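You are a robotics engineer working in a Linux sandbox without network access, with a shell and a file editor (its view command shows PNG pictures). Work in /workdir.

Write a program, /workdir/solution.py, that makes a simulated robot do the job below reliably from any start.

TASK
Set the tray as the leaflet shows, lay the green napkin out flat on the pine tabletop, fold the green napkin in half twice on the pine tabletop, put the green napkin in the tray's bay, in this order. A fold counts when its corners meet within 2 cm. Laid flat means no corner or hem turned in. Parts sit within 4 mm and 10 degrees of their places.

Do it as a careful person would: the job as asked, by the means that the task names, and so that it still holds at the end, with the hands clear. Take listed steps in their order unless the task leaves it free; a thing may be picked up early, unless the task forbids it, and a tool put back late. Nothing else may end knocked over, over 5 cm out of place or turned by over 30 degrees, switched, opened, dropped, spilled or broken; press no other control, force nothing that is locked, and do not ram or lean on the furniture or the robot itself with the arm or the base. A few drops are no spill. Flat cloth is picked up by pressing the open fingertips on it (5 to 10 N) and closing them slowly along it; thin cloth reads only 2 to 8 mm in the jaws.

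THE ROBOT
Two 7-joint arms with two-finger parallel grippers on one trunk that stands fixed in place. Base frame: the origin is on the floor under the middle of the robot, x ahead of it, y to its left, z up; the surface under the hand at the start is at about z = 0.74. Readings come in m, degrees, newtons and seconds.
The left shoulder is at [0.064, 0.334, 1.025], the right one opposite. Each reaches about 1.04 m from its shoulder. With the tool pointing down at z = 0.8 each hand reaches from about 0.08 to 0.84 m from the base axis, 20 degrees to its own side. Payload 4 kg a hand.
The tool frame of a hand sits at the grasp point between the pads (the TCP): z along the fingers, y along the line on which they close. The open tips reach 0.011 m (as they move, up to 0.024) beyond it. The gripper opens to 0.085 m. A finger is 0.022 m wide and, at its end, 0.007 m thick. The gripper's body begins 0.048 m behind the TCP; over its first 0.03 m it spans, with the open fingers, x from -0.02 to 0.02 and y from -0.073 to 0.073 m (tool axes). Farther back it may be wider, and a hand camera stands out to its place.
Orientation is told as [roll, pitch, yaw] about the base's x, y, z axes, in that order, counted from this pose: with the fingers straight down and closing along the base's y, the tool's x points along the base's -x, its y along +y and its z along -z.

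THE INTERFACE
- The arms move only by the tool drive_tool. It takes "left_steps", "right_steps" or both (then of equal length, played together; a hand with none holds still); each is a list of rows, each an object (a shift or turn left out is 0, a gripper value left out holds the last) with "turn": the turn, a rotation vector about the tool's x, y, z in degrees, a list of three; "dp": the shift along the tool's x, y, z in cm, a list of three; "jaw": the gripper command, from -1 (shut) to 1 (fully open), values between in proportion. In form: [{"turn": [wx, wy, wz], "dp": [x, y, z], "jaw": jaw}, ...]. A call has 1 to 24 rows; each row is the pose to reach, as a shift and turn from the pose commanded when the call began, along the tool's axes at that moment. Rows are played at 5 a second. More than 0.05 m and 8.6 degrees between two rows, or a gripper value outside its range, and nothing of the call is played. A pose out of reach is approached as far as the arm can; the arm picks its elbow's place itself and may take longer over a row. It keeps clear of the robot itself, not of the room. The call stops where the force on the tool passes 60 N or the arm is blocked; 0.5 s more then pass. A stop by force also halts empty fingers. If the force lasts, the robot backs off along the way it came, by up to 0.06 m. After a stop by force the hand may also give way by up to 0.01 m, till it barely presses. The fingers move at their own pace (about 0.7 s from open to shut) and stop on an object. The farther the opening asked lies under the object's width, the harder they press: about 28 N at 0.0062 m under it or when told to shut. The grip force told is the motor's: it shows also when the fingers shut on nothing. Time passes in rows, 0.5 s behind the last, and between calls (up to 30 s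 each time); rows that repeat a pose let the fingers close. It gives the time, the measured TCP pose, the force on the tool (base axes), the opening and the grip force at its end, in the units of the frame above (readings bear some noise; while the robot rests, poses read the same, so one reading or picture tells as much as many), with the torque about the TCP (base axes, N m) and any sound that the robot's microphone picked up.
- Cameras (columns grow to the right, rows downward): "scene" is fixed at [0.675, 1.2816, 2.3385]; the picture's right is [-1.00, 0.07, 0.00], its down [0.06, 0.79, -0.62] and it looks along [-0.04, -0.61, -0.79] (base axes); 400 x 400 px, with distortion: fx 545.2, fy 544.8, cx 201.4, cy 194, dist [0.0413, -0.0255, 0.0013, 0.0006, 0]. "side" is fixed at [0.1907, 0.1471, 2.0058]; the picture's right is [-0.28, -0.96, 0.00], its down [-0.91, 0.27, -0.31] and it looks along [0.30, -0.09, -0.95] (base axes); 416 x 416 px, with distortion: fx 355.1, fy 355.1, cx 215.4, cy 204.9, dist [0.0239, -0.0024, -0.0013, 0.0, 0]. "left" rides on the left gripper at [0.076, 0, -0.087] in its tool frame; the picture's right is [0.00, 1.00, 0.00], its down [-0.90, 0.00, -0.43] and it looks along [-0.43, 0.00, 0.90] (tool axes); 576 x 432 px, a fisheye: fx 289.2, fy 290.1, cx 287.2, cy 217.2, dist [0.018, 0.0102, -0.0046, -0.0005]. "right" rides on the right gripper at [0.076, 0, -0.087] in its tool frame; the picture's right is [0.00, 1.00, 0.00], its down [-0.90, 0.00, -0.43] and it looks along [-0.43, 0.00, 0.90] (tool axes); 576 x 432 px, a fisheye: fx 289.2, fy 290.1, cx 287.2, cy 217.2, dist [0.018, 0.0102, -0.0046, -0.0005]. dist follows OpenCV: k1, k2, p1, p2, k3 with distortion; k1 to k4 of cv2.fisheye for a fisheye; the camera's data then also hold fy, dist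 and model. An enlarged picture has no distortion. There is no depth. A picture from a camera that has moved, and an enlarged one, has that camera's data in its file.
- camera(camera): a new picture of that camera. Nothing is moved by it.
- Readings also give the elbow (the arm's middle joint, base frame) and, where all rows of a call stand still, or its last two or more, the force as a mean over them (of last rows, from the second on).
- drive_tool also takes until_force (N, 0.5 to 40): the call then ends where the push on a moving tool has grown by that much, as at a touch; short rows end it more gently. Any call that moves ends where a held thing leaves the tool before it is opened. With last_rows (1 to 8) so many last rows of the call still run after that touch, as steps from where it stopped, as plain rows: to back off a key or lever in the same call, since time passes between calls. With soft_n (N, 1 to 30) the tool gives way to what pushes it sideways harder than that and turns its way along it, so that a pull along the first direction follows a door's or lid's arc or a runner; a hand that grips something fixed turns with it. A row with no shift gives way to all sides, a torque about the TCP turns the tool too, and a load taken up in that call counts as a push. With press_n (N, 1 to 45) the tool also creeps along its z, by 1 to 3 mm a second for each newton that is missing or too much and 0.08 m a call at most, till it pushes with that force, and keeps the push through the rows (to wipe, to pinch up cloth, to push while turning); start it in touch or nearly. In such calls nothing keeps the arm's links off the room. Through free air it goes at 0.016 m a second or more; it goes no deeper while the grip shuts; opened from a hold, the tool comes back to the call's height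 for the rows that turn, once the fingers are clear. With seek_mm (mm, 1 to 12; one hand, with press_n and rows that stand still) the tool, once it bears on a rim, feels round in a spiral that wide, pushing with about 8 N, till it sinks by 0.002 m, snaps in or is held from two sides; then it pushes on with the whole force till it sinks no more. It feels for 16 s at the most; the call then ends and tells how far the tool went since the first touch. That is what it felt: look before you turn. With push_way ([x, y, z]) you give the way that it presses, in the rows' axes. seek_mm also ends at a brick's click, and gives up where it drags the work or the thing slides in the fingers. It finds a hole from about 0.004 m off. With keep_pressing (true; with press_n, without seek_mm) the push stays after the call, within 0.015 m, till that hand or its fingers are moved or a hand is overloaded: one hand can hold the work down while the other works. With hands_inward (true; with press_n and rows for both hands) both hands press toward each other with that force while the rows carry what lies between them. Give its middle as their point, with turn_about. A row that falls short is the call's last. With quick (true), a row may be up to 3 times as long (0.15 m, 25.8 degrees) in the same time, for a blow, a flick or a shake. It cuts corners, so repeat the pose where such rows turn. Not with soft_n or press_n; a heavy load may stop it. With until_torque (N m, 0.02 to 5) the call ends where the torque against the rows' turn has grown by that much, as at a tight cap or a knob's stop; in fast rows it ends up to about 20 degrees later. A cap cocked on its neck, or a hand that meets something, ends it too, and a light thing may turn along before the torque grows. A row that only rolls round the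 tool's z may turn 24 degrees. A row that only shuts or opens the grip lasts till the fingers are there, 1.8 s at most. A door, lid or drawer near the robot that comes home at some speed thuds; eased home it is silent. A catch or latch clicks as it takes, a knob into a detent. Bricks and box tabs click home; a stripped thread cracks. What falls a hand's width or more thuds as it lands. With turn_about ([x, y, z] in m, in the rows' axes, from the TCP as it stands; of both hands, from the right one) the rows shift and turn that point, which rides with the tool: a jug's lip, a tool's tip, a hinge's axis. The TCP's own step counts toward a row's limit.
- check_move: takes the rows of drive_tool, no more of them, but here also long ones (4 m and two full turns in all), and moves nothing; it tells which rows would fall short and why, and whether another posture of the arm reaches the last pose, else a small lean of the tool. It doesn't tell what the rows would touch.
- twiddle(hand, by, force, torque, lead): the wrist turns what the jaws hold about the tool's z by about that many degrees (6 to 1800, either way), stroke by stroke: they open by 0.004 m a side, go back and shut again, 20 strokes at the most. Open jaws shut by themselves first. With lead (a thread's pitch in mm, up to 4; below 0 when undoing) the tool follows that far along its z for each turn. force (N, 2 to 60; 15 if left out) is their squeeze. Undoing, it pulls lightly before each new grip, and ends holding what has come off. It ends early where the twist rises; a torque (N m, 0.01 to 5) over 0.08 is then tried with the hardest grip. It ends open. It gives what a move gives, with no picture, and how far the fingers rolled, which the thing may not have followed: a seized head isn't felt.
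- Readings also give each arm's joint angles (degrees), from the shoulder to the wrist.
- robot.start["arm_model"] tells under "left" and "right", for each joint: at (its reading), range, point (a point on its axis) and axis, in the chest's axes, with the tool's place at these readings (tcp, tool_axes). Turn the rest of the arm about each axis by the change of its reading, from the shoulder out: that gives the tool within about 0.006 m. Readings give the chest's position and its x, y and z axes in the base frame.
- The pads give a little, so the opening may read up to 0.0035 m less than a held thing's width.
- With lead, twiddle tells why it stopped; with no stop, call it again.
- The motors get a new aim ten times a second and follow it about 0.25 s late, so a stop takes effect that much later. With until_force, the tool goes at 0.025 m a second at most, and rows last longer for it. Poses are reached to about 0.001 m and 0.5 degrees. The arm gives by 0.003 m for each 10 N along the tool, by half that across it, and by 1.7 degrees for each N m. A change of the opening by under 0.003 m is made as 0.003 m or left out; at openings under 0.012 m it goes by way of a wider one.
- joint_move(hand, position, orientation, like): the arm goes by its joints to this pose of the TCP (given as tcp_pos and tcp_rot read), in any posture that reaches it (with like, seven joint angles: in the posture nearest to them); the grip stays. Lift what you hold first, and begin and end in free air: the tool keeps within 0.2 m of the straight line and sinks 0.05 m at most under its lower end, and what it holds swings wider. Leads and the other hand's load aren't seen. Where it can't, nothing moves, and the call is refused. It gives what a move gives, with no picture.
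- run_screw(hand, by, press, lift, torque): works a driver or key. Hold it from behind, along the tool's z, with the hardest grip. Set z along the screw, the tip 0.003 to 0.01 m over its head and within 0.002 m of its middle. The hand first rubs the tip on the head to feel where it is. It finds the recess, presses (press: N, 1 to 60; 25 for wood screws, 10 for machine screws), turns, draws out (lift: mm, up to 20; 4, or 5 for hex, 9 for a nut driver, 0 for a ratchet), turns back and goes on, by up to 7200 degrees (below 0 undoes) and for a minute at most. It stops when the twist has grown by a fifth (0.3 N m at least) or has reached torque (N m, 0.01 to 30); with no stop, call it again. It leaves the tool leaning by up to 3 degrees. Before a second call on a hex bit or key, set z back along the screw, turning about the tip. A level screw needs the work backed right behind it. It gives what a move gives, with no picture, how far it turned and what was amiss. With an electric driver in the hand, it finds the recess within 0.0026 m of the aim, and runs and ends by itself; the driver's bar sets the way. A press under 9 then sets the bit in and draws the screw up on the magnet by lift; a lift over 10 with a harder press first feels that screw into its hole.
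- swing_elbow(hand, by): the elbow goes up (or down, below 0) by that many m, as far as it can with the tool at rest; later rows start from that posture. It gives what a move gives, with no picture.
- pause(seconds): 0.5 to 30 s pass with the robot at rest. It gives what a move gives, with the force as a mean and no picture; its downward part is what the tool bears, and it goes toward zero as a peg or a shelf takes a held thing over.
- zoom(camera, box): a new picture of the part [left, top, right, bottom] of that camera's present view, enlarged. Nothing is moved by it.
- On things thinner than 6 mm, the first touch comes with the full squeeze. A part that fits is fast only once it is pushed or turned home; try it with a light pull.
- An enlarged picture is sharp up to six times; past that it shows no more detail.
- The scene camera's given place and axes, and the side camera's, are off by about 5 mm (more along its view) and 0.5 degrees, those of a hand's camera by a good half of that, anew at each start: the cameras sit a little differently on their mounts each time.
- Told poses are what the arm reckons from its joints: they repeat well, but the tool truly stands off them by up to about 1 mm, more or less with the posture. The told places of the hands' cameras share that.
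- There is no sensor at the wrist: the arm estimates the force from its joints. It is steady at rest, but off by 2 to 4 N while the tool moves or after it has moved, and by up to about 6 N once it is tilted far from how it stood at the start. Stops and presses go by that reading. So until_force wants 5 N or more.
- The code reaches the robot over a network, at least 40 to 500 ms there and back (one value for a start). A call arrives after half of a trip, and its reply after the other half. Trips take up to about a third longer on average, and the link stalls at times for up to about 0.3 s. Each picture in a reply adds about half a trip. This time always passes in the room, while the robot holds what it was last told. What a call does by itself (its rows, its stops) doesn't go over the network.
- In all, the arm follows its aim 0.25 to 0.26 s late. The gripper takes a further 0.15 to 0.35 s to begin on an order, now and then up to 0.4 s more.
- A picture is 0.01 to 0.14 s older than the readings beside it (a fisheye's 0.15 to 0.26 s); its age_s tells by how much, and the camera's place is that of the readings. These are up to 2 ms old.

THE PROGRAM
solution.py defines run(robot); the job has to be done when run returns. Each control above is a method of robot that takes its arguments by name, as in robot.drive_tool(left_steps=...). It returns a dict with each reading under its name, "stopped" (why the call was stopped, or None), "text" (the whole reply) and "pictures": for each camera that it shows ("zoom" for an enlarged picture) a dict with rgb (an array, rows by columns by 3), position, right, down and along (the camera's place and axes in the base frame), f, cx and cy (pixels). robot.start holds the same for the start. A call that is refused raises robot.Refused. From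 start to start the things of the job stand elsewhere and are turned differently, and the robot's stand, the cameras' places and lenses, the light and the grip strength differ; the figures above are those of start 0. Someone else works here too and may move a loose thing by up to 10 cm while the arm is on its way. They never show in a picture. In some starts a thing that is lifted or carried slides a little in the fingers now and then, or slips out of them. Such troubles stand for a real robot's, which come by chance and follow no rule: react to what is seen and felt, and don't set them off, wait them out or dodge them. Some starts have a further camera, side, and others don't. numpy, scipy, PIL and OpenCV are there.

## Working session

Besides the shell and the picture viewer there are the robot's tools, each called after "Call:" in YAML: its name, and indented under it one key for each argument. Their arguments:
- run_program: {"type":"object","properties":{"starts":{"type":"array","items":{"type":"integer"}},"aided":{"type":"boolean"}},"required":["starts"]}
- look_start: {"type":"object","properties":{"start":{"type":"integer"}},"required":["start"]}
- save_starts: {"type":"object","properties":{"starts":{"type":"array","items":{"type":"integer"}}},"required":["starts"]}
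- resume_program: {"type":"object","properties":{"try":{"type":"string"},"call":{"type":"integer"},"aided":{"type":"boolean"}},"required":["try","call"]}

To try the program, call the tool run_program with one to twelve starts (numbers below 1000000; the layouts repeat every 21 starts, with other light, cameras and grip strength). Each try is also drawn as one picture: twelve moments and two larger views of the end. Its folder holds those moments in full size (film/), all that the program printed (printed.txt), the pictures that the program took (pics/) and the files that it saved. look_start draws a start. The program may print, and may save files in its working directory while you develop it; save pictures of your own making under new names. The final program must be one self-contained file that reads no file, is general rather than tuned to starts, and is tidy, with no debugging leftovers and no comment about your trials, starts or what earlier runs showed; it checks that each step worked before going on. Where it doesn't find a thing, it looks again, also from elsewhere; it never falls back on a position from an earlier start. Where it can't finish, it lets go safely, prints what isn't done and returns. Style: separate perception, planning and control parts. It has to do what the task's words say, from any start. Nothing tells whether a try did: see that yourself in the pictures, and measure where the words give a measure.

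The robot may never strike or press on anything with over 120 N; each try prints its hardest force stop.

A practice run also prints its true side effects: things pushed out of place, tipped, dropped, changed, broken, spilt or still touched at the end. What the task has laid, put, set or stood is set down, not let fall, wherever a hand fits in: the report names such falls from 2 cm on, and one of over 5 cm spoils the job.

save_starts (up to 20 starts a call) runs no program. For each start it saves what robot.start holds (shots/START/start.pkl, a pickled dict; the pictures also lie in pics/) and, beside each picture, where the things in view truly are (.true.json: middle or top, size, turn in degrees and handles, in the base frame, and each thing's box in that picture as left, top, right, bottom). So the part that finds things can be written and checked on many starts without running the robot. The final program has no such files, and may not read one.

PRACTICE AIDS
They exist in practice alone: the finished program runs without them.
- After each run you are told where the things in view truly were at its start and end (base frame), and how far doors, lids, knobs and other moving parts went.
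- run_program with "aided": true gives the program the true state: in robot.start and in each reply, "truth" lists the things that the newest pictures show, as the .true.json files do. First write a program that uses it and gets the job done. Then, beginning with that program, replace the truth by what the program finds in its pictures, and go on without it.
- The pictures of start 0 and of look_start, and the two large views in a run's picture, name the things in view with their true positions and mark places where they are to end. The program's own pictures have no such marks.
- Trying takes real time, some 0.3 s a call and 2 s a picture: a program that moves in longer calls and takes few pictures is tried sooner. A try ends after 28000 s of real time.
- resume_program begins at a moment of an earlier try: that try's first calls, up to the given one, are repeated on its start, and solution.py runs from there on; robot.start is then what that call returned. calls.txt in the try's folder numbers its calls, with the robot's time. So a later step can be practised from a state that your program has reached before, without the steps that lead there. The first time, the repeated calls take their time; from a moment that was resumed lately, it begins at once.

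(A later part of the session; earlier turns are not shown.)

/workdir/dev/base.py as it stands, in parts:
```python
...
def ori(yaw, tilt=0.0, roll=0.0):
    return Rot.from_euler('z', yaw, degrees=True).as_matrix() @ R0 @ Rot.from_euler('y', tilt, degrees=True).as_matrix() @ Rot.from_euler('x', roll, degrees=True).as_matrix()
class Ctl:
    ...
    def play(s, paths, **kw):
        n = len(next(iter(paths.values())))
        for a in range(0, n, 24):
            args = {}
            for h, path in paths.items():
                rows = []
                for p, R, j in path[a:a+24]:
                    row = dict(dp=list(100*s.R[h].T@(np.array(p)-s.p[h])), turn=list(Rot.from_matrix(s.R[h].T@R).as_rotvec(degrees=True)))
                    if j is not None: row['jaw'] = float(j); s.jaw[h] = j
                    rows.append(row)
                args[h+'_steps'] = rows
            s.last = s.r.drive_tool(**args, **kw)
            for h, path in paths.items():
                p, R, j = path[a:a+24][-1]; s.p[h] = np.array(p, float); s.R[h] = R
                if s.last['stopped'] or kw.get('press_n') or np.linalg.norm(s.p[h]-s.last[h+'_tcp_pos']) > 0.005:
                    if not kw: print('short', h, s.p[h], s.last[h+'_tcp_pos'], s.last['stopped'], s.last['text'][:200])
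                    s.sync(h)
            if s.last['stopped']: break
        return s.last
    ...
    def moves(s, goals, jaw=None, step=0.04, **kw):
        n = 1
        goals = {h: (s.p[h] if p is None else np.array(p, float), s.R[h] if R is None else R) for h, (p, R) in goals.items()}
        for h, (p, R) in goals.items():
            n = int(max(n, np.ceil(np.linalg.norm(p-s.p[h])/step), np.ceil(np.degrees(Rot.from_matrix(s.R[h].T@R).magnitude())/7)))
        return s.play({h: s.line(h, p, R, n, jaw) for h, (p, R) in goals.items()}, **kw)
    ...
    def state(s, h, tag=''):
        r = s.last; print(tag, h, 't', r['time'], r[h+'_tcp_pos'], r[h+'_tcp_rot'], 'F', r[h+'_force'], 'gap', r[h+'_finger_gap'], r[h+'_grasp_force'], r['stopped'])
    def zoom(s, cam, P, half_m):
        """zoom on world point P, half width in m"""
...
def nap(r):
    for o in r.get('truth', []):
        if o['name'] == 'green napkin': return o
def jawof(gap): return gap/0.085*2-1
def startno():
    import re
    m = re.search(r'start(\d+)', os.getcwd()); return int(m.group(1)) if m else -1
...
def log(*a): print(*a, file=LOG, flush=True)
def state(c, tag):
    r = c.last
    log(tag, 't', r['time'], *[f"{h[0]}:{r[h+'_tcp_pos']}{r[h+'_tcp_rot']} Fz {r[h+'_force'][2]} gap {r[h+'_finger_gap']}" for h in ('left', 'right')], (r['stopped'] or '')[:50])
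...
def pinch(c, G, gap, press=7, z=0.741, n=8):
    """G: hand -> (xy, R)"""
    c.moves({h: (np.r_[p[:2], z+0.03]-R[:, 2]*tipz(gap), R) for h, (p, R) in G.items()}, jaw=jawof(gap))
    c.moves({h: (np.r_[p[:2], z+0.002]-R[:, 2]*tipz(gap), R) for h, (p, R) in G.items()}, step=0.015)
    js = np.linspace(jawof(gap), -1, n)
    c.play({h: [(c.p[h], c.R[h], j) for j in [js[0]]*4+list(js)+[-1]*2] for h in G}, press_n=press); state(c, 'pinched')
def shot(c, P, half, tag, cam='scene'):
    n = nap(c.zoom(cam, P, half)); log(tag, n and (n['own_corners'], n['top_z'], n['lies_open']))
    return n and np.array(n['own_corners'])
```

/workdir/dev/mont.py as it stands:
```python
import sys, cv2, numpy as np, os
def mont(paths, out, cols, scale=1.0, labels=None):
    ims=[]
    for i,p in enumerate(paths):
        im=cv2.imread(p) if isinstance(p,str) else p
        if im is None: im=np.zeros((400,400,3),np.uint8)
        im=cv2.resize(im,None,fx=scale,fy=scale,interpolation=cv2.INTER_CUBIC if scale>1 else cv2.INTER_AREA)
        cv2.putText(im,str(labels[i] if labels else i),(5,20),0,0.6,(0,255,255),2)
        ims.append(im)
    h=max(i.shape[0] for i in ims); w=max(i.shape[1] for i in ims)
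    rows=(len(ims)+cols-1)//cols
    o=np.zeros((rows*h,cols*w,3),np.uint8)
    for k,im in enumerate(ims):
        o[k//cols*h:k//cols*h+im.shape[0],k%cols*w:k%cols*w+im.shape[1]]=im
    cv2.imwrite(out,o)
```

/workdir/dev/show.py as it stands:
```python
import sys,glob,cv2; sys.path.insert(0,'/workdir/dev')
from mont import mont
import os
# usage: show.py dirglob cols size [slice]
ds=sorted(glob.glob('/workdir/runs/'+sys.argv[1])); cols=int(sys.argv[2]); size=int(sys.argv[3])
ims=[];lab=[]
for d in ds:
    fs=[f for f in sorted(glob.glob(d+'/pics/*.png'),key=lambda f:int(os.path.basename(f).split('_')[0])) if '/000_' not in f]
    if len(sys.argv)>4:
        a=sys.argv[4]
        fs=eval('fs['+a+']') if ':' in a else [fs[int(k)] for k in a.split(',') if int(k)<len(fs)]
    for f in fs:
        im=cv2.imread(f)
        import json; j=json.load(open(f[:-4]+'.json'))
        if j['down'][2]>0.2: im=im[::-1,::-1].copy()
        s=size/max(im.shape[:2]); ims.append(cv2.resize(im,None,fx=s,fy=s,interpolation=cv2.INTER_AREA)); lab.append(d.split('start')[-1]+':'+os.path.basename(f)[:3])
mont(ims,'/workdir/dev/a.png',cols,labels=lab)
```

Call:
run_program:
  starts: [12,33,54,75,96,117]
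  aided: true

```text
start 12: the program crashed; ended at 19 s after 10 calls; force stops 0; side effects: none; picture: runs/007_start12/film.png
truly, at the start (base frame, m): copper cup middle [0.52, -0.454, 0.76], turned -143.0 degrees; copper cup middle [0.72, -0.371, 0.76], turned -10.0 degrees; salt shaker middle [0.535, -0.534, 0.769], turned 126.0 degrees; pepper shaker middle [0.333, -0.546, 0.769], turned -28.0 degrees; mini white pumpkin middle [0.335, -0.467, 0.76], turned 98.0 degrees; mini orange pumpkin middle [0.428, -0.431, 0.761], turned -106.0 degrees; thanks card middle [0.657, -0.466, 0.776], turned -91.0 degrees; votive candle middle [0.443, -0.577, 0.774], turned 81.0 degrees; votive candle middle [0.351, -0.399, 0.774], turned 75.0 degrees; green napkin middle [0.473, 0.18, 0.74], its own corners [[0.313, 0.381, 0.741], [0.277, 0.029, 0.741], [0.625, -0.012, 0.741], [0.661, 0.339, 0.741]], 100% lying open; pine tabletop top [0.59, -0.05, 0.74], turned -90.0 degrees; tray's bay top [0.434, -0.22, 0.748], turned -90.0 degrees; card block middle [0.657, -0.466, 0.748], turned -91.0 degrees; guest tray middle [0.495, -0.22, 0.753], turned -90.0 degrees
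truly, at the end (base frame, m): copper cup middle [0.52, -0.454, 0.76], turned -143.0 degrees; copper cup middle [0.72, -0.371, 0.76], turned -10.0 degrees; salt shaker middle [0.535, -0.534, 0.769], turned 126.0 degrees; pepper shaker middle [0.333, -0.546, 0.769], turned -28.0 degrees; mini white pumpkin middle [0.335, -0.467, 0.76], turned 98.0 degrees; mini orange pumpkin middle [0.428, -0.431, 0.761], turned -106.0 degrees; thanks card middle [0.657, -0.466, 0.776], turned -91.0 degrees; votive candle middle [0.443, -0.577, 0.774], turned 81.0 degrees; votive candle middle [0.351, -0.399, 0.774], turned 75.0 degrees; green napkin middle [0.486, 0.181, 0.74], its own corners [[0.328, 0.383, 0.741], [0.289, 0.031, 0.741], [0.634, -0.012, 0.741], [0.673, 0.335, 0.741]], 100% lying open; pine tabletop top [0.59, -0.05, 0.74], turned -90.0 degrees; tray's bay top [0.434, -0.22, 0.748], turned -90.0 degrees; tray leaflet middle [0.799, -0.1, 0.873], turned -90.0 degrees; guest tray middle [0.495, -0.22, 0.753], turned -90.0 degrees
short left [0.4827 0.3454 0.911 ] [0.6181, 0.3282, 0.812] stopped in row 3 (left hand): the held thing left the tool; the commanded pose is now the measured one time: 18.8
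left_tcp_pos: [0.6181, 0.3282, 0.812]
left_tcp_rot: [-0.2, 0.3, -96.9]
left_force: [1.9, -1.0, -0.8]
left_wrist_torque: [0.01, 0.49, -0.11]
left_finger_gap: 0.0
left_grasp_force: 26.5
left_
short right [0.4503 0.0237 0.911 ] [0.5853, 0.0059, 0.8129] stopped in row 3 (left hand): the held thing left the tool; the commanded pose is now the measured one time: 18.8
left_tcp_pos: [0.6181, 0.3282, 0.812]
left_tcp_rot: [-0.2, 0.3, -96.9]
left_force: [1.9, -1.0, -0.8]
left_wrist_torque: [0.01, 0.49, -0.11]
left_finger_gap: 0.0
left_grasp_force: 26.5
left_
Traceback (most recent call last):
  File "solution.py", line 107, in run
    c.play({h: p[11:] for h, p in paths.items()}); state(c, 'end'); shot(c, E['left'], 0.12, 'end')
    ~~~~~~^^^^^^^^^^^^^^^^^^^^^^^^^^^^^^^^^^^^^^^
  File "solution.py", line 25, in play
    s.last = s.r.drive_tool(**args, **kw)
             ~~~~~~~~~~~~~~^^^^^^^^^^^^^^
Refused: row 1 steps farther than a row can; nothing moved

start 33: the program crashed; ended at 20 s after 10 calls; force stops 0; side effects: none; picture: runs/007_start33/film.png
truly, at the start (base frame, m): copper cup middle [0.52, -0.454, 0.76], turned -143.0 degrees; copper cup middle [0.72, -0.371, 0.76], turned -10.0 degrees; salt shaker middle [0.535, -0.534, 0.769], turned 126.0 degrees; pepper shaker middle [0.333, -0.546, 0.769], turned -28.0 degrees; mini white pumpkin middle [0.335, -0.467, 0.76], turned 98.0 degrees; mini orange pumpkin middle [0.428, -0.431, 0.761], turned -106.0 degrees; thanks card middle [0.657, -0.466, 0.776], turned -90.0 degrees; votive candle middle [0.443, -0.577, 0.774], turned 81.0 degrees; votive candle middle [0.351, -0.399, 0.774], turned 75.0 degrees; green napkin middle [0.473, 0.181, 0.74], its own corners [[0.312, 0.381,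 0.741], [0.277, 0.03, 0.741], [0.625, -0.012, 0.741], [0.661, 0.339, 0.741]], 100% lying open; pine tabletop top [0.59, -0.05, 0.74], turned -90.0 degrees; tray's bay top [0.434, -0.22, 0.748], turned -90.0 degrees; card block middle [0.657, -0.466, 0.748], turned -90.0 degrees; guest tray middle [0.495, -0.22, 0.753], turned -90.0 degrees
truly, at the end (base frame, m): copper cup middle [0.52, -0.454, 0.76], turned -143.0 degrees; copper cup middle [0.72, -0.371, 0.76], turned -10.0 degrees; salt shaker middle [0.535, -0.534, 0.769], turned 126.0 degrees; pepper shaker middle [0.333, -0.546, 0.769], turned -28.0 degrees; mini white pumpkin middle [0.335, -0.467, 0.76], turned 98.0 degrees; mini orange pumpkin middle [0.428, -0.431, 0.761], turned -106.0 degrees; thanks card middle [0.657, -0.466, 0.776], turned -90.0 degrees; votive candle middle [0.443, -0.577, 0.774], turned 81.0 degrees; votive candle middle [0.351, -0.399, 0.774], turned 75.0 degrees; green napkin middle [0.485, 0.18, 0.74], its own corners [[0.325, 0.381, 0.741], [0.29, 0.029, 0.741], [0.636, -0.012, 0.741], [0.672, 0.336, 0.741]], 100% lying open; pine tabletop top [0.59, -0.05, 0.74], turned -90.0 degrees; tray's bay top [0.434, -0.22, 0.748], turned -90.0 degrees; tray leaflet middle [0.799, -0.1, 0.873], turned -90.0 degrees; guest tray middle [0.495, -0.22, 0.753], turned -90.0 degrees
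short left [0.473  0.3465 0.9091] [0.6152, 0.3294, 0.8114] stopped in row 3 (left hand): the held thing left the tool; the commanded pose is now the measured one time: 19.4
left_tcp_pos: [0.6152, 0.3294, 0.8114]
left_tcp_rot: [4.6, 0.1, -96.9]
left_force: [-0.7, -0.9, -2.3]
left_wrist_torque: [0.28, -0.29, -0.02]
left_finger_gap: 0.0
left_grasp_force: 25.8
lef
short right [0.4411 0.0253 0.9091] [0.5838, 0.0054, 0.8114] stopped in row 3 (left hand): the held thing left the tool; the commanded pose is now the measured one time: 19.4
left_tcp_pos: [0.6152, 0.3294, 0.8114]
left_tcp_rot: [4.6, 0.1, -96.9]
left_force: [-0.7, -0.9, -2.3]
left_wrist_torque: [0.28, -0.29, -0.02]
left_finger_gap: 0.0
left_grasp_force: 25.8
lef
Traceback (most recent call last):
  File "solution.py", line 107, in run
    c.play({h: p[11:] for h, p in paths.items()}); state(c, 'end'); shot(c, E['left'], 0.12, 'end')
    ~~~~~~^^^^^^^^^^^^^^^^^^^^^^^^^^^^^^^^^^^^^^^
  File "solution.py", line 25, in play
    s.last = s.r.drive_tool(**args, **kw)
             ~~~~~~~~~~~~~~^^^^^^^^^^^^^^
Refused: row 1 steps farther than a row can; nothing moved

start 54: the program crashed; ended at 24 s after 10 calls; force stops 0; side effects: none; picture: runs/007_start54/film.png
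truly, at the start (base frame, m): copper cup middle [0.52, -0.454, 0.76], turned -143.0 degrees; copper cup middle [0.72, -0.371, 0.76], turned -10.0 degrees; salt shaker middle [0.535, -0.534, 0.769], turned 126.0 degrees; pepper shaker middle [0.333, -0.546, 0.769], turned -28.0 degrees; mini white pumpkin middle [0.335, -0.467, 0.76], turned 98.0 degrees; mini orange pumpkin middle [0.428, -0.431, 0.761], turned -106.0 degrees; thanks card middle [0.657, -0.466, 0.776], turned -90.0 degrees; votive candle middle [0.443, -0.577, 0.774], turned 81.0 degrees; votive candle middle [0.351, -0.399, 0.774], turned 75.0 degrees; green napkin middle [0.473, 0.181, 0.74], its own corners [[0.312, 0.381, 0.741], [0.277, 0.03, 0.741], [0.625, -0.012, 0.741], [0.661, 0.339, 0.741]], 100% lying open; pine tabletop top [0.59, -0.05, 0.74], turned -90.0 degrees; tray's bay top [0.434, -0.22, 0.748], turned -90.0 degrees; card block middle [0.657, -0.466, 0.748], turned -90.0 degrees; guest tray middle [0.495, -0.22, 0.753], turned -90.0 degrees
truly, at the end (base frame, m): copper cup middle [0.52, -0.454, 0.76], turned -143.0 degrees; copper cup middle [0.72, -0.371, 0.76], turned -10.0 degrees; salt shaker middle [0.535, -0.534, 0.769], turned 126.0 degrees; pepper shaker middle [0.333, -0.546, 0.769], turned -28.0 degrees; mini white pumpkin middle [0.335, -0.467, 0.76], turned 98.0 degrees; mini orange pumpkin middle [0.428, -0.431, 0.761], turned -106.0 degrees; thanks card middle [0.657, -0.466, 0.776], turned -90.0 degrees; votive candle middle [0.443, -0.577, 0.774], turned 81.0 degrees; votive candle middle [0.351, -0.399, 0.774], turned 75.0 degrees; green napkin middle [0.475, 0.18, 0.74], its own corners [[0.315, 0.381, 0.741], [0.279, 0.029, 0.741], [0.626, -0.011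, 0.741], [0.661, 0.338, 0.741]], 100% lying open; pine tabletop top [0.59, -0.05, 0.74], turned -90.0 degrees; tray's bay top [0.434, -0.22, 0.748], turned -90.0 degrees; guest tray middle [0.495, -0.22, 0.753], turned -90.0 degrees; tray leaflet middle [0.799, -0.1, 0.873], turned -90.0 degrees
short left [0.4683 0.3572 0.9079] [0.6092, 0.3402, 0.8138] stopped in row 3 (left hand): the held thing left the tool; the commanded pose is now the measured one time: 22.7
left_tcp_pos: [0.6092, 0.3402, 0.8138]
left_tcp_rot: [0.0, 5.9, 173.1]
left_force: [-1.4, -0.8, -1.1]
left_wrist_torque: [0.09, -0.12, 0.1]
left_finger_gap: 0.0
left_grasp_force: 6.7
left_j
short right [0.434  0.0161 0.9079] [0.5751, -0.0014, 0.8112] stopped in row 3 (left hand): the held thing left the tool; the commanded pose is now the measured one time: 22.7
left_tcp_pos: [0.6092, 0.3402, 0.8138]
left_tcp_rot: [0.0, 5.9, 173.1]
left_force: [-1.4, -0.8, -1.1]
left_wrist_torque: [0.09, -0.12, 0.1]
left_finger_gap: 0.0
left_grasp_force: 6.7
left_j
Traceback (most recent call last):
  File "solution.py", line 107, in run
    c.play({h: p[11:] for h, p in paths.items()}); state(c, 'end'); shot(c, E['left'], 0.12, 'end')
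    ~~~~~~^^^^^^^^^^^^^^^^^^^^^^^^^^^^^^^^^^^^^^^
  File "solution.py", line 25, in play
    s.last = s.r.drive_tool(**args, **kw)
             ~~~~~~~~~~~~~~^^^^^^^^^^^^^^
Refused: row 1 steps farther than a row can; nothing moved

start 75: the program ran to its end; ended at 35 s after 16 calls; force stops 0; side effects: none; picture: runs/007_start75/film.png
truly, at the start (base frame, m): copper cup middle [0.52, -0.454, 0.76], turned -143.0 degrees; copper cup middle [0.72, -0.371, 0.76], turned -10.0 degrees; salt shaker middle [0.535, -0.534, 0.769], turned 126.0 degrees; pepper shaker middle [0.333, -0.546, 0.769], turned -28.0 degrees; mini white pumpkin middle [0.335, -0.467, 0.76], turned 98.0 degrees; mini orange pumpkin middle [0.428, -0.431, 0.761], turned -106.0 degrees; thanks card middle [0.657, -0.466, 0.776], turned -91.0 degrees; votive candle middle [0.443, -0.577, 0.774], turned 81.0 degrees; votive candle middle [0.351, -0.399, 0.774], turned 75.0 degrees; green napkin middle [0.473, 0.18, 0.74], its own corners [[0.313, 0.381, 0.741], [0.277, 0.029, 0.741], [0.625, -0.012, 0.741], [0.661, 0.339, 0.741]], 100% lying open; pine tabletop top [0.59, -0.05, 0.74], turned -90.0 degrees; tray's bay top [0.434, -0.22, 0.748], turned -90.0 degrees; guest tray middle [0.495, -0.22, 0.753], turned -90.0 degrees; card block middle [0.657, -0.466, 0.748], turned -91.0 degrees
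truly, at the end (base frame, m): copper cup middle [0.52, -0.454, 0.76], turned -143.0 degrees; copper cup middle [0.72, -0.371, 0.76], turned -10.0 degrees; salt shaker middle [0.535, -0.534, 0.769], turned 126.0 degrees; pepper shaker middle [0.333, -0.546, 0.769], turned -28.0 degrees; mini white pumpkin middle [0.335, -0.467, 0.76], turned 98.0 degrees; mini orange pumpkin middle [0.428, -0.431, 0.761], turned -106.0 degrees; thanks card middle [0.657, -0.466, 0.776], turned -91.0 degrees; votive candle middle [0.443, -0.577, 0.774], turned 81.0 degrees; votive candle middle [0.351, -0.399, 0.774], turned 75.0 degrees; green napkin middle [0.425, 0.171, 0.743], its own corners [[0.33, 0.383, 0.741], [0.288, 0.031, 0.741], [0.359, -0.005, 0.754], [0.61, 0.21, 0.741]], 65% lying open; pine tabletop top [0.59, -0.05, 0.74], turned -90.0 degrees; tray's bay top [0.434, -0.22, 0.748], turned -90.0 degrees
short left [0.4741 0.3535 0.9096] [0.4722, 0.3548, 0.9045] None time: 24.9
left_tcp_pos: [0.4722, 0.3548, 0.9045]
left_tcp_rot: [13.7, 13.9, -140.6]
left_force: [1.0, -1.4, -1.3]
left_wrist_torque: [0.19, 0.1, -0.05]
left_finger_gap: 0.0
left_grasp_force: 14.8
lef
short left [0.3001 0.3745 0.7728] [0.4008, 0.3622, 0.8842] None time: 29.1
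left_tcp_pos: [0.4008, 0.3622, 0.8842]
left_tcp_rot: [20.4, 18.9, -138.1]
left_force: [0.9, -0.4, -0.6]
left_wrist_torque: [0.17, 0.13, 0.06]
left_finger_gap: 0.0
left_grasp_force: 14.8
lef
short right [0.266  0.0384 0.7728] [0.3597, 0.0258, 0.875] None time: 29.1
left_tcp_pos: [0.4008, 0.3622, 0.8842]
left_tcp_rot: [20.4, 18.9, -138.1]
left_force: [0.9, -0.4, -0.6]
left_wrist_torque: [0.17, 0.13, 0.06]
left_finger_gap: 0.0
left_grasp_force: 14.8
lef

start 96: the program ran to its end; ended at 35 s after 16 calls; force stops 0; side effects: none; picture: runs/007_start96/film.png
truly, at the start (base frame, m): copper cup middle [0.52, -0.454, 0.76], turned -143.0 degrees; copper cup middle [0.72, -0.371, 0.76], turned -10.0 degrees; salt shaker middle [0.535, -0.534, 0.769], turned 126.0 degrees; pepper shaker middle [0.333, -0.546, 0.769], turned -28.0 degrees; mini white pumpkin middle [0.335, -0.467, 0.76], turned 98.0 degrees; mini orange pumpkin middle [0.428, -0.431, 0.761], turned -106.0 degrees; thanks card middle [0.657, -0.466, 0.776], turned -90.0 degrees; votive candle middle [0.443, -0.577, 0.774], turned 81.0 degrees; votive candle middle [0.351, -0.399, 0.774], turned 75.0 degrees; green napkin middle [0.473, 0.181, 0.74], its own corners [[0.312, 0.381, 0.741], [0.277, 0.03, 0.741], [0.625, -0.012, 0.741], [0.661, 0.339, 0.741]], 100% lying open; pine tabletop top [0.59, -0.05, 0.74], turned -90.0 degrees; tray's bay top [0.434, -0.22, 0.748], turned -90.0 degrees; guest tray middle [0.495, -0.22, 0.753], turned -90.0 degrees; card block middle [0.657, -0.466, 0.748], turned -90.0 degrees
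truly, at the end (base frame, m): copper cup middle [0.52, -0.454, 0.76], turned -143.0 degrees; copper cup middle [0.72, -0.371, 0.76], turned -10.0 degrees; salt shaker middle [0.535, -0.534, 0.769], turned 126.0 degrees; pepper shaker middle [0.333, -0.546, 0.769], turned -28.0 degrees; mini white pumpkin middle [0.335, -0.467, 0.76], turned 98.0 degrees; mini orange pumpkin middle [0.428, -0.431, 0.761], turned -106.0 degrees; thanks card middle [0.657, -0.466, 0.776], turned -90.0 degrees; votive candle middle [0.443, -0.577, 0.774], turned 81.0 degrees; votive candle middle [0.351, -0.399, 0.774], turned 75.0 degrees; green napkin middle [0.396, 0.192, 0.744], its own corners [[0.331, 0.378, 0.741], [0.295, 0.026, 0.741], [0.392, 0.03, 0.743], [0.436, 0.358, 0.743]], 45% lying open; pine tabletop top [0.59, -0.05, 0.74], turned -90.0 degrees; tray's bay top [0.434, -0.22, 0.748], turned -90.0 degrees
short left [0.4658 0.3474 0.9096] [0.4641, 0.3466, 0.9044] None time: 23.2
left_tcp_pos: [0.4641, 0.3466, 0.9044]
left_tcp_rot: [19.1, -0.2, -96.8]
left_force: [0.3, -1.1, -1.2]
left_wrist_torque: [0.02, 0.18, 0.04]
left_finger_gap: 0.0011
left_grasp_force: 34.9
l
short right [0.4339 0.0262 0.9096] [0.4332, 0.0249, 0.9039] None time: 23.2
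left_tcp_pos: [0.4641, 0.3466, 0.9044]
left_tcp_rot: [19.1, -0.2, -96.8]
left_force: [0.3, -1.1, -1.2]
left_wrist_torque: [0.02, 0.18, 0.04]
left_finger_gap: 0.0011
left_grasp_force: 34.9
l
short left [0.2983 0.3675 0.7728] [0.3987, 0.3561, 0.8868] None time: 27.1
left_tcp_pos: [0.3987, 0.3561, 0.8868]
left_tcp_rot: [27.1, 0.4, -97.0]
left_force: [0.2, -1.6, -2.2]
left_wrist_torque: [-0.01, 0.09, 0.15]
left_finger_gap: 0.0011
left_grasp_force: 34.8
l
short right [0.2669 0.0463 0.7728] [0.3561, 0.0355, 0.8792] None time: 27.1
left_tcp_pos: [0.3987, 0.3561, 0.8868]
left_tcp_rot: [27.1, 0.4, -97.0]
left_force: [0.2, -1.6, -2.2]
left_wrist_torque: [-0.01, 0.09, 0.15]
left_finger_gap: 0.0011
left_grasp_force: 34.8
l

start 117: the program ran to its end; ended at 34 s after 16 calls; force stops 0; side effects: none; picture: runs/007_start117/film.png
truly, at the start (base frame, m): copper cup middle [0.52, -0.454, 0.76], turned -143.0 degrees; copper cup middle [0.72, -0.371, 0.76], turned -10.0 degrees; salt shaker middle [0.535, -0.534, 0.769], turned 126.0 degrees; pepper shaker middle [0.333, -0.546, 0.769], turned -28.0 degrees; mini white pumpkin middle [0.335, -0.467, 0.76], turned 98.0 degrees; mini orange pumpkin middle [0.428, -0.431, 0.761], turned -106.0 degrees; thanks card middle [0.657, -0.466, 0.776], turned -90.0 degrees; votive candle middle [0.443, -0.577, 0.774], turned 81.0 degrees; votive candle middle [0.351, -0.399, 0.774], turned 75.0 degrees; green napkin middle [0.473, 0.181, 0.74], its own corners [[0.312, 0.381, 0.741], [0.277, 0.03, 0.741], [0.625, -0.012, 0.741], [0.661, 0.339, 0.741]], 100% lying open; pine tabletop top [0.59, -0.05, 0.74], turned -90.0 degrees; tray's bay top [0.434, -0.22, 0.748], turned -90.0 degrees; guest tray middle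 [0.495, -0.22, 0.753], turned -90.0 degrees; card block middle [0.657, -0.466, 0.748], turned -90.0 degrees
truly, at the end (base frame, m): copper cup middle [0.52, -0.454, 0.76], turned -143.0 degrees; copper cup middle [0.72, -0.371, 0.76], turned -10.0 degrees; salt shaker middle [0.535, -0.534, 0.769], turned 126.0 degrees; pepper shaker middle [0.333, -0.546, 0.769], turned -28.0 degrees; mini white pumpkin middle [0.335, -0.467, 0.76], turned 98.0 degrees; mini orange pumpkin middle [0.428, -0.431, 0.761], turned -106.0 degrees; thanks card middle [0.657, -0.466, 0.776], turned -90.0 degrees; votive candle middle [0.443, -0.577, 0.774], turned 81.0 degrees; votive candle middle [0.351, -0.399, 0.774], turned 75.0 degrees; green napkin middle [0.43, 0.215, 0.744], its own corners [[0.29, 0.377, 0.741], [0.309, 0.024, 0.741], [0.613, 0.142, 0.741], [0.414, 0.394, 0.741]], 69% lying open; pine tabletop top [0.59, -0.05, 0.74], turned -90.0 degrees; tray's bay top [0.434, -0.22, 0.748], turned -90.0 degrees
short left [0.4665 0.3423 0.9079] [0.4647, 0.3431, 0.9033] None time: 21.1
left_tcp_pos: [0.4647, 0.3431, 0.9033]
left_tcp_rot: [0.2, 29.2, 173.6]
left_force: [1.8, -0.3, -0.3]
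left_wrist_torque: [0.2, 0.25, 0.08]
left_finger_gap: 0.001
left_grasp_force: 39.2
left
short right [0.4358 0.031  0.9079] [0.4347, 0.0302, 0.9024] None time: 21.1
left_tcp_pos: [0.4647, 0.3431, 0.9033]
left_tcp_rot: [0.2, 29.2, 173.6]
left_force: [1.8, -0.3, -0.3]
left_wrist_torque: [0.2, 0.25, 0.08]
left_finger_gap: 0.001
left_grasp_force: 39.2
left
short left [0.2928 0.3632 0.769 ] [0.4303, 0.3476, 0.9004] None time: 24.7
left_tcp_pos: [0.4303, 0.3476, 0.9004]
left_tcp_rot: [-0.2, 34.9, 172.9]
left_force: [2.6, 1.3, -2.0]
left_wrist_torque: [0.07, 0.13, 0.24]
left_finger_gap: 0.001
left_grasp_force: 39.2
lef
short right [0.2625 0.0519 0.769 ] [0.3881, 0.0365, 0.8963] None time: 24.7
left_tcp_pos: [0.4303, 0.3476, 0.9004]
left_tcp_rot: [-0.2, 34.9, 172.9]
left_force: [2.6, 1.3, -2.0]
left_wrist_torque: [0.07, 0.13, 0.24]
left_finger_gap: 0.001
left_grasp_force: 39.2
lef
```

```bash
cd /workdir; d=$(ls runs | tail -1 | cut -c1-3); grep -h -E "variant|ERR|released|^end \(" runs/${d}_*/log.txt; python3 dev/show.py "${d}_*" 6 280
```

```text
variant 5
end ([[0.29, 0.377, 0.741], [0.309, 0.024, 0.741], [0.613, 0.142, 0.741], [0.439, 0.361, 0.858]], 0.882, 0.69)
released ([[0.29, 0.377, 0.741], [0.309, 0.024, 0.741], [0.613, 0.142, 0.741], [0.414, 0.394, 0.741]], 0.769, 0.69)
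ERR [0.124 0.017 0.   ] [0.304 0.118 0.   ]
variant 0
variant 1
variant 2
variant 3
end ([[0.33, 0.383, 0.741], [0.288, 0.031, 0.741], [0.369, 0.022, 0.861], [0.61, 0.21, 0.741]], 0.861, 0.64)
released ([[0.33, 0.383, 0.741], [0.288, 0.031, 0.741], [0.359, -0.005, 0.754], [0.61, 0.21, 0.741]], 0.762, 0.65)
ERR [ 0.28  -0.173  0.   ] [ 0.071 -0.036  0.013]
variant 4
end ([[0.331, 0.378, 0.741], [0.295, 0.026, 0.741], [0.38, 0.019, 0.853], [0.428, 0.35, 0.86]], 0.882, 0.44)
released ([[0.331, 0.378, 0.741], [0.295, 0.026, 0.741], [0.392, 0.03, 0.743], [0.436, 0.358, 0.743]], 0.768, 0.45)
ERR [ 0.105 -0.02   0.002] [0.097 0.004 0.002]
```

View /workdir/dev/a.png

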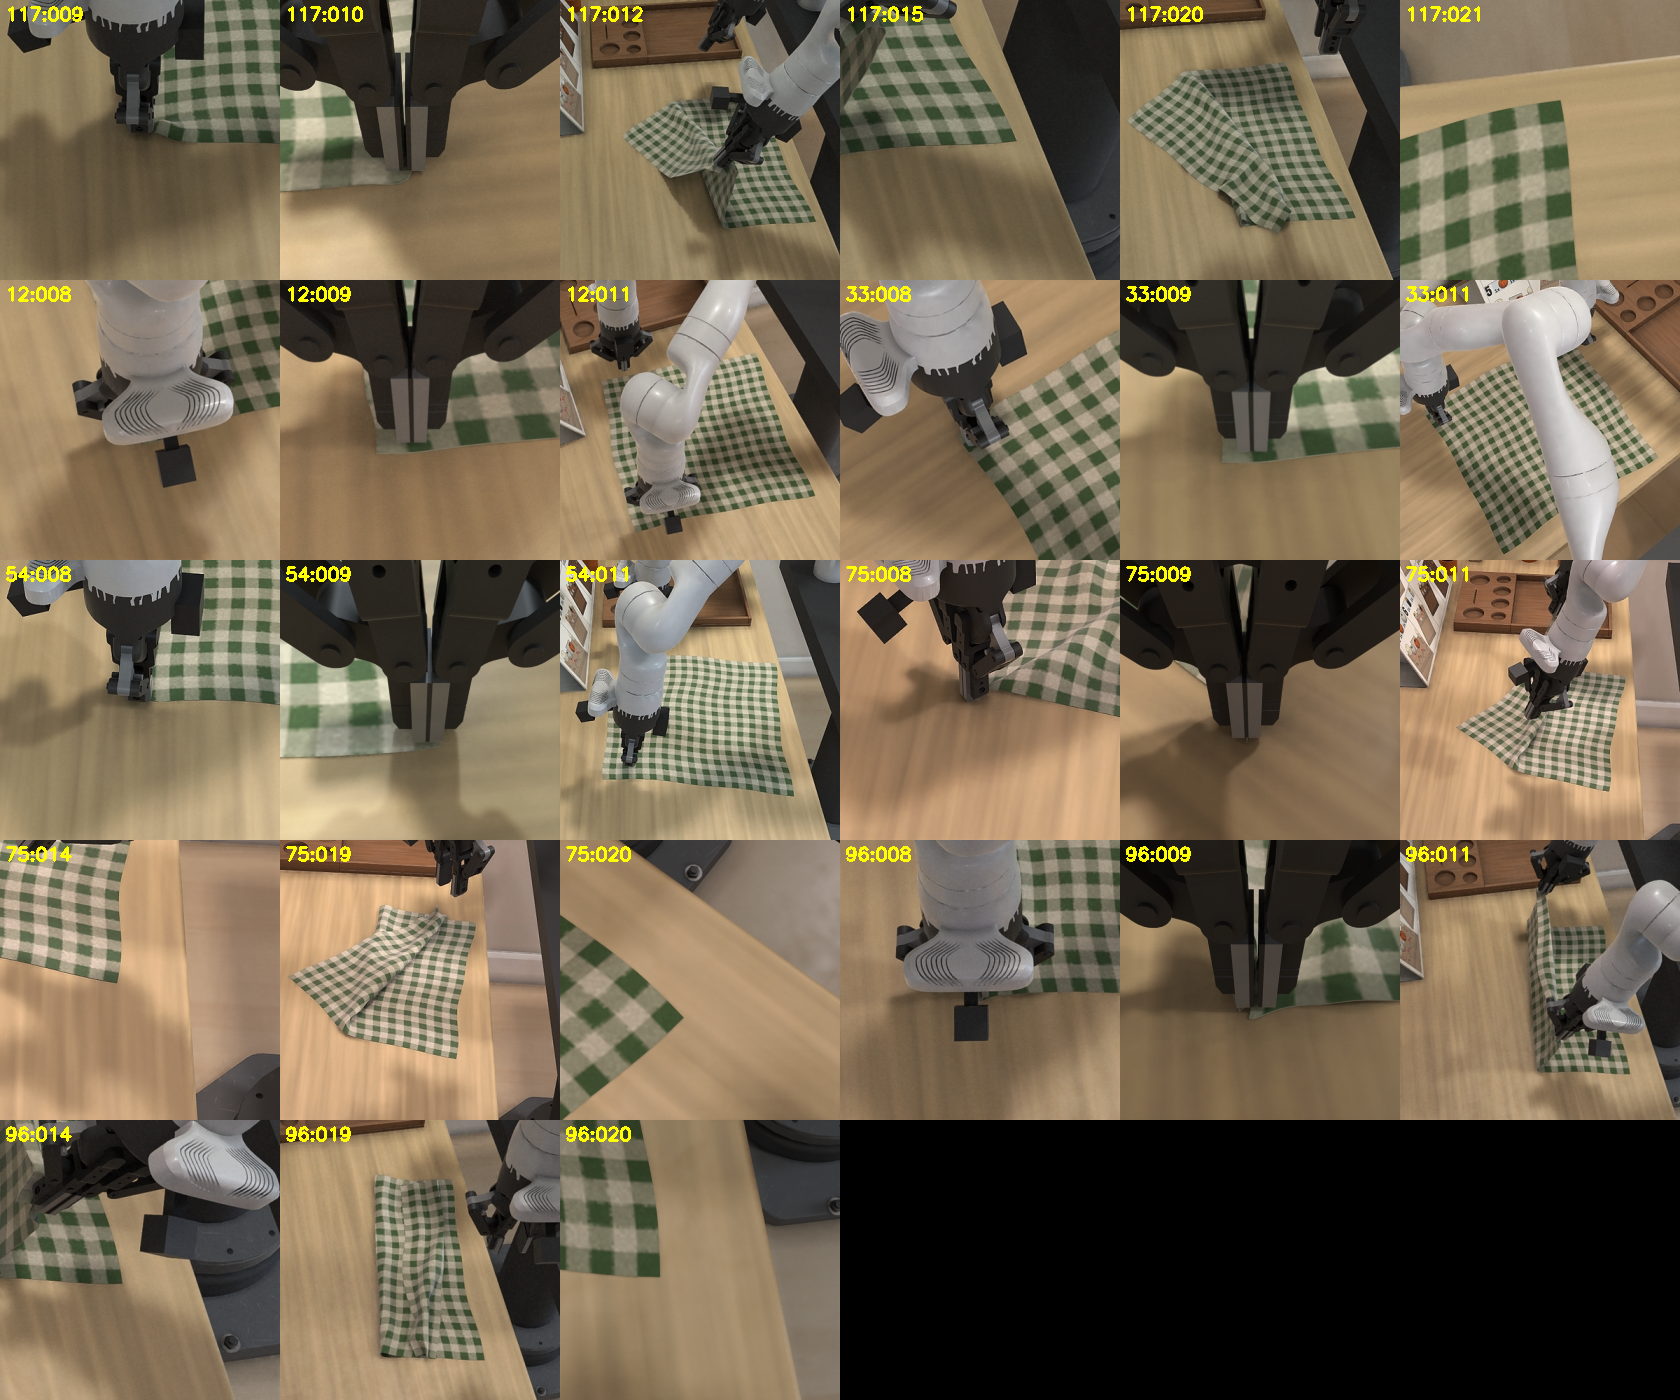

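```bash
cd /workdir
sed -i "s/if not kw: print('short', h, s.p\[h\], s.last\[h+'_tcp_pos'\], s.last\['stopped'\], s.last\['text'\]\[:200\])/if not kw: log('short', h, s.p[h], s.last[h+'_tcp_pos'], s.last['stopped'])/; s/np.linalg.norm(s.p\[h\]-s.last\[h+'_tcp_pos'\]) > 0.005/np.linalg.norm(s.p[h]-s.last[h+'_tcp_pos']) > 0.008/" dev/base.py
cat >> dev/base.py <<'E'
def run(robot):
    import traceback
    try: main(robot)
    except Exception: log(traceback.format_exc()[-400:])
E
cat dev/base.py > solution.py; cat >> solution.py <<'E'
def main(robot):
    c = Ctl(robot); v = startno()//21; log('variant', v)
    C = np.array(nap(robot.start)['own_corners']); log(C)
    nl, nr, fr, fl = C
    u = (nl+nr-fl-fr); u[2] = 0; u /= np.linalg.norm(u); w = np.array([u[1], -u[0], 0])  # w to the left
    a0 = np.degrees(np.arctan2(-u[1], -u[0]))
    #      yawoff gap  d     e     h  open  fwd up
    V = [(90, 0.04, 0.022, 0.015, 0.012, 0.03, 0, 0.04), (90, 0.04, 0.022, 0.015, 0.008, 0.012, 0.05, 0.0), (90, 0.04, 0.022, 0.015, 0.03, 0.03, 0.04, 0.02),
         (0, 0.04, 0.012, 0.024, 0.012, 0.04, 0.04, 0.02), (45, 0.04, 0.022, 0.022, 0.012, 0.03, 0.04, 0.02), (0, 0.04, 0.004, 0.024, 0.025, 0.04, 0.04, 0.02)]
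    yo, gap, d, e, hh, op, fwd, up = V[v]
    Rs = {'left': ori(a0+180+yo), 'right': ori(a0+180-yo)}
    S = {'left': fl+u*d-w*e, 'right': fr+u*d+w*e}; E = {'left': nl-w*e-u*0.04, 'right': nr+w*e-u*0.04}
    c.moves({'left': ([0.5, 0.33, 1.0], ori(120)), 'right': ([0.5, -0.1, 1.0], ori(100))})
    c.moves({h: (S[h]+[-0.03, 0, 0.12], Rs[h]) for h in S})
    pinch(c, {h: (S[h], Rs[h]) for h in S}, gap)
    shot(c, S['left'], 0.05, 'pinched', 'left')
    paths = {h: [] for h in S}; N = 22
    for k in range(1, N+1):
        s = k/N
        for h in S:
            R = Rs[h]
            z = 0.742 + 0.13*np.sin(np.pi*s)**0.9 + (hh-0.002)*s
            tip = S[h]*(1-s)+E[h]*s; tip[2] = z
            paths[h].append((tip-R[:, 2]*0.024, R, None))
    c.play(paths); state(c, 'end'); shot(c, E['left']+[0.04,0,0], 0.12, 'end'); c.zoom('left', E['left'], 0.05)
    c.moves({h: (None, None) for h in S}, jaw=jawof(op)); c.zoom('left', E['left'], 0.05)
    c.moves({h: (c.p[h]+u*fwd+[0, 0, up], None) for h in S}, step=0.01)
    c.moves({h: (c.p[h]+[0.02, 0, 0.15], Rs[h]) for h in S})
    C = shot(c, C.mean(0)+u*0.08, 0.24, 'released'); 
    log('ERR rel. tip (fwd, out)', [(round((C[i]-E[h])@u, 3), round((C[i]-E[h])@w*s-e, 3), C[i][2]) for i, h, s in ((3, 'left', 1), (2, 'right', -1))], 'lower moved', (C[0]-nl)[:2], (C[1]-nr)[:2])
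    c.zoom('left', E['left'], 0.09)
E
```

```text
(no output)
```

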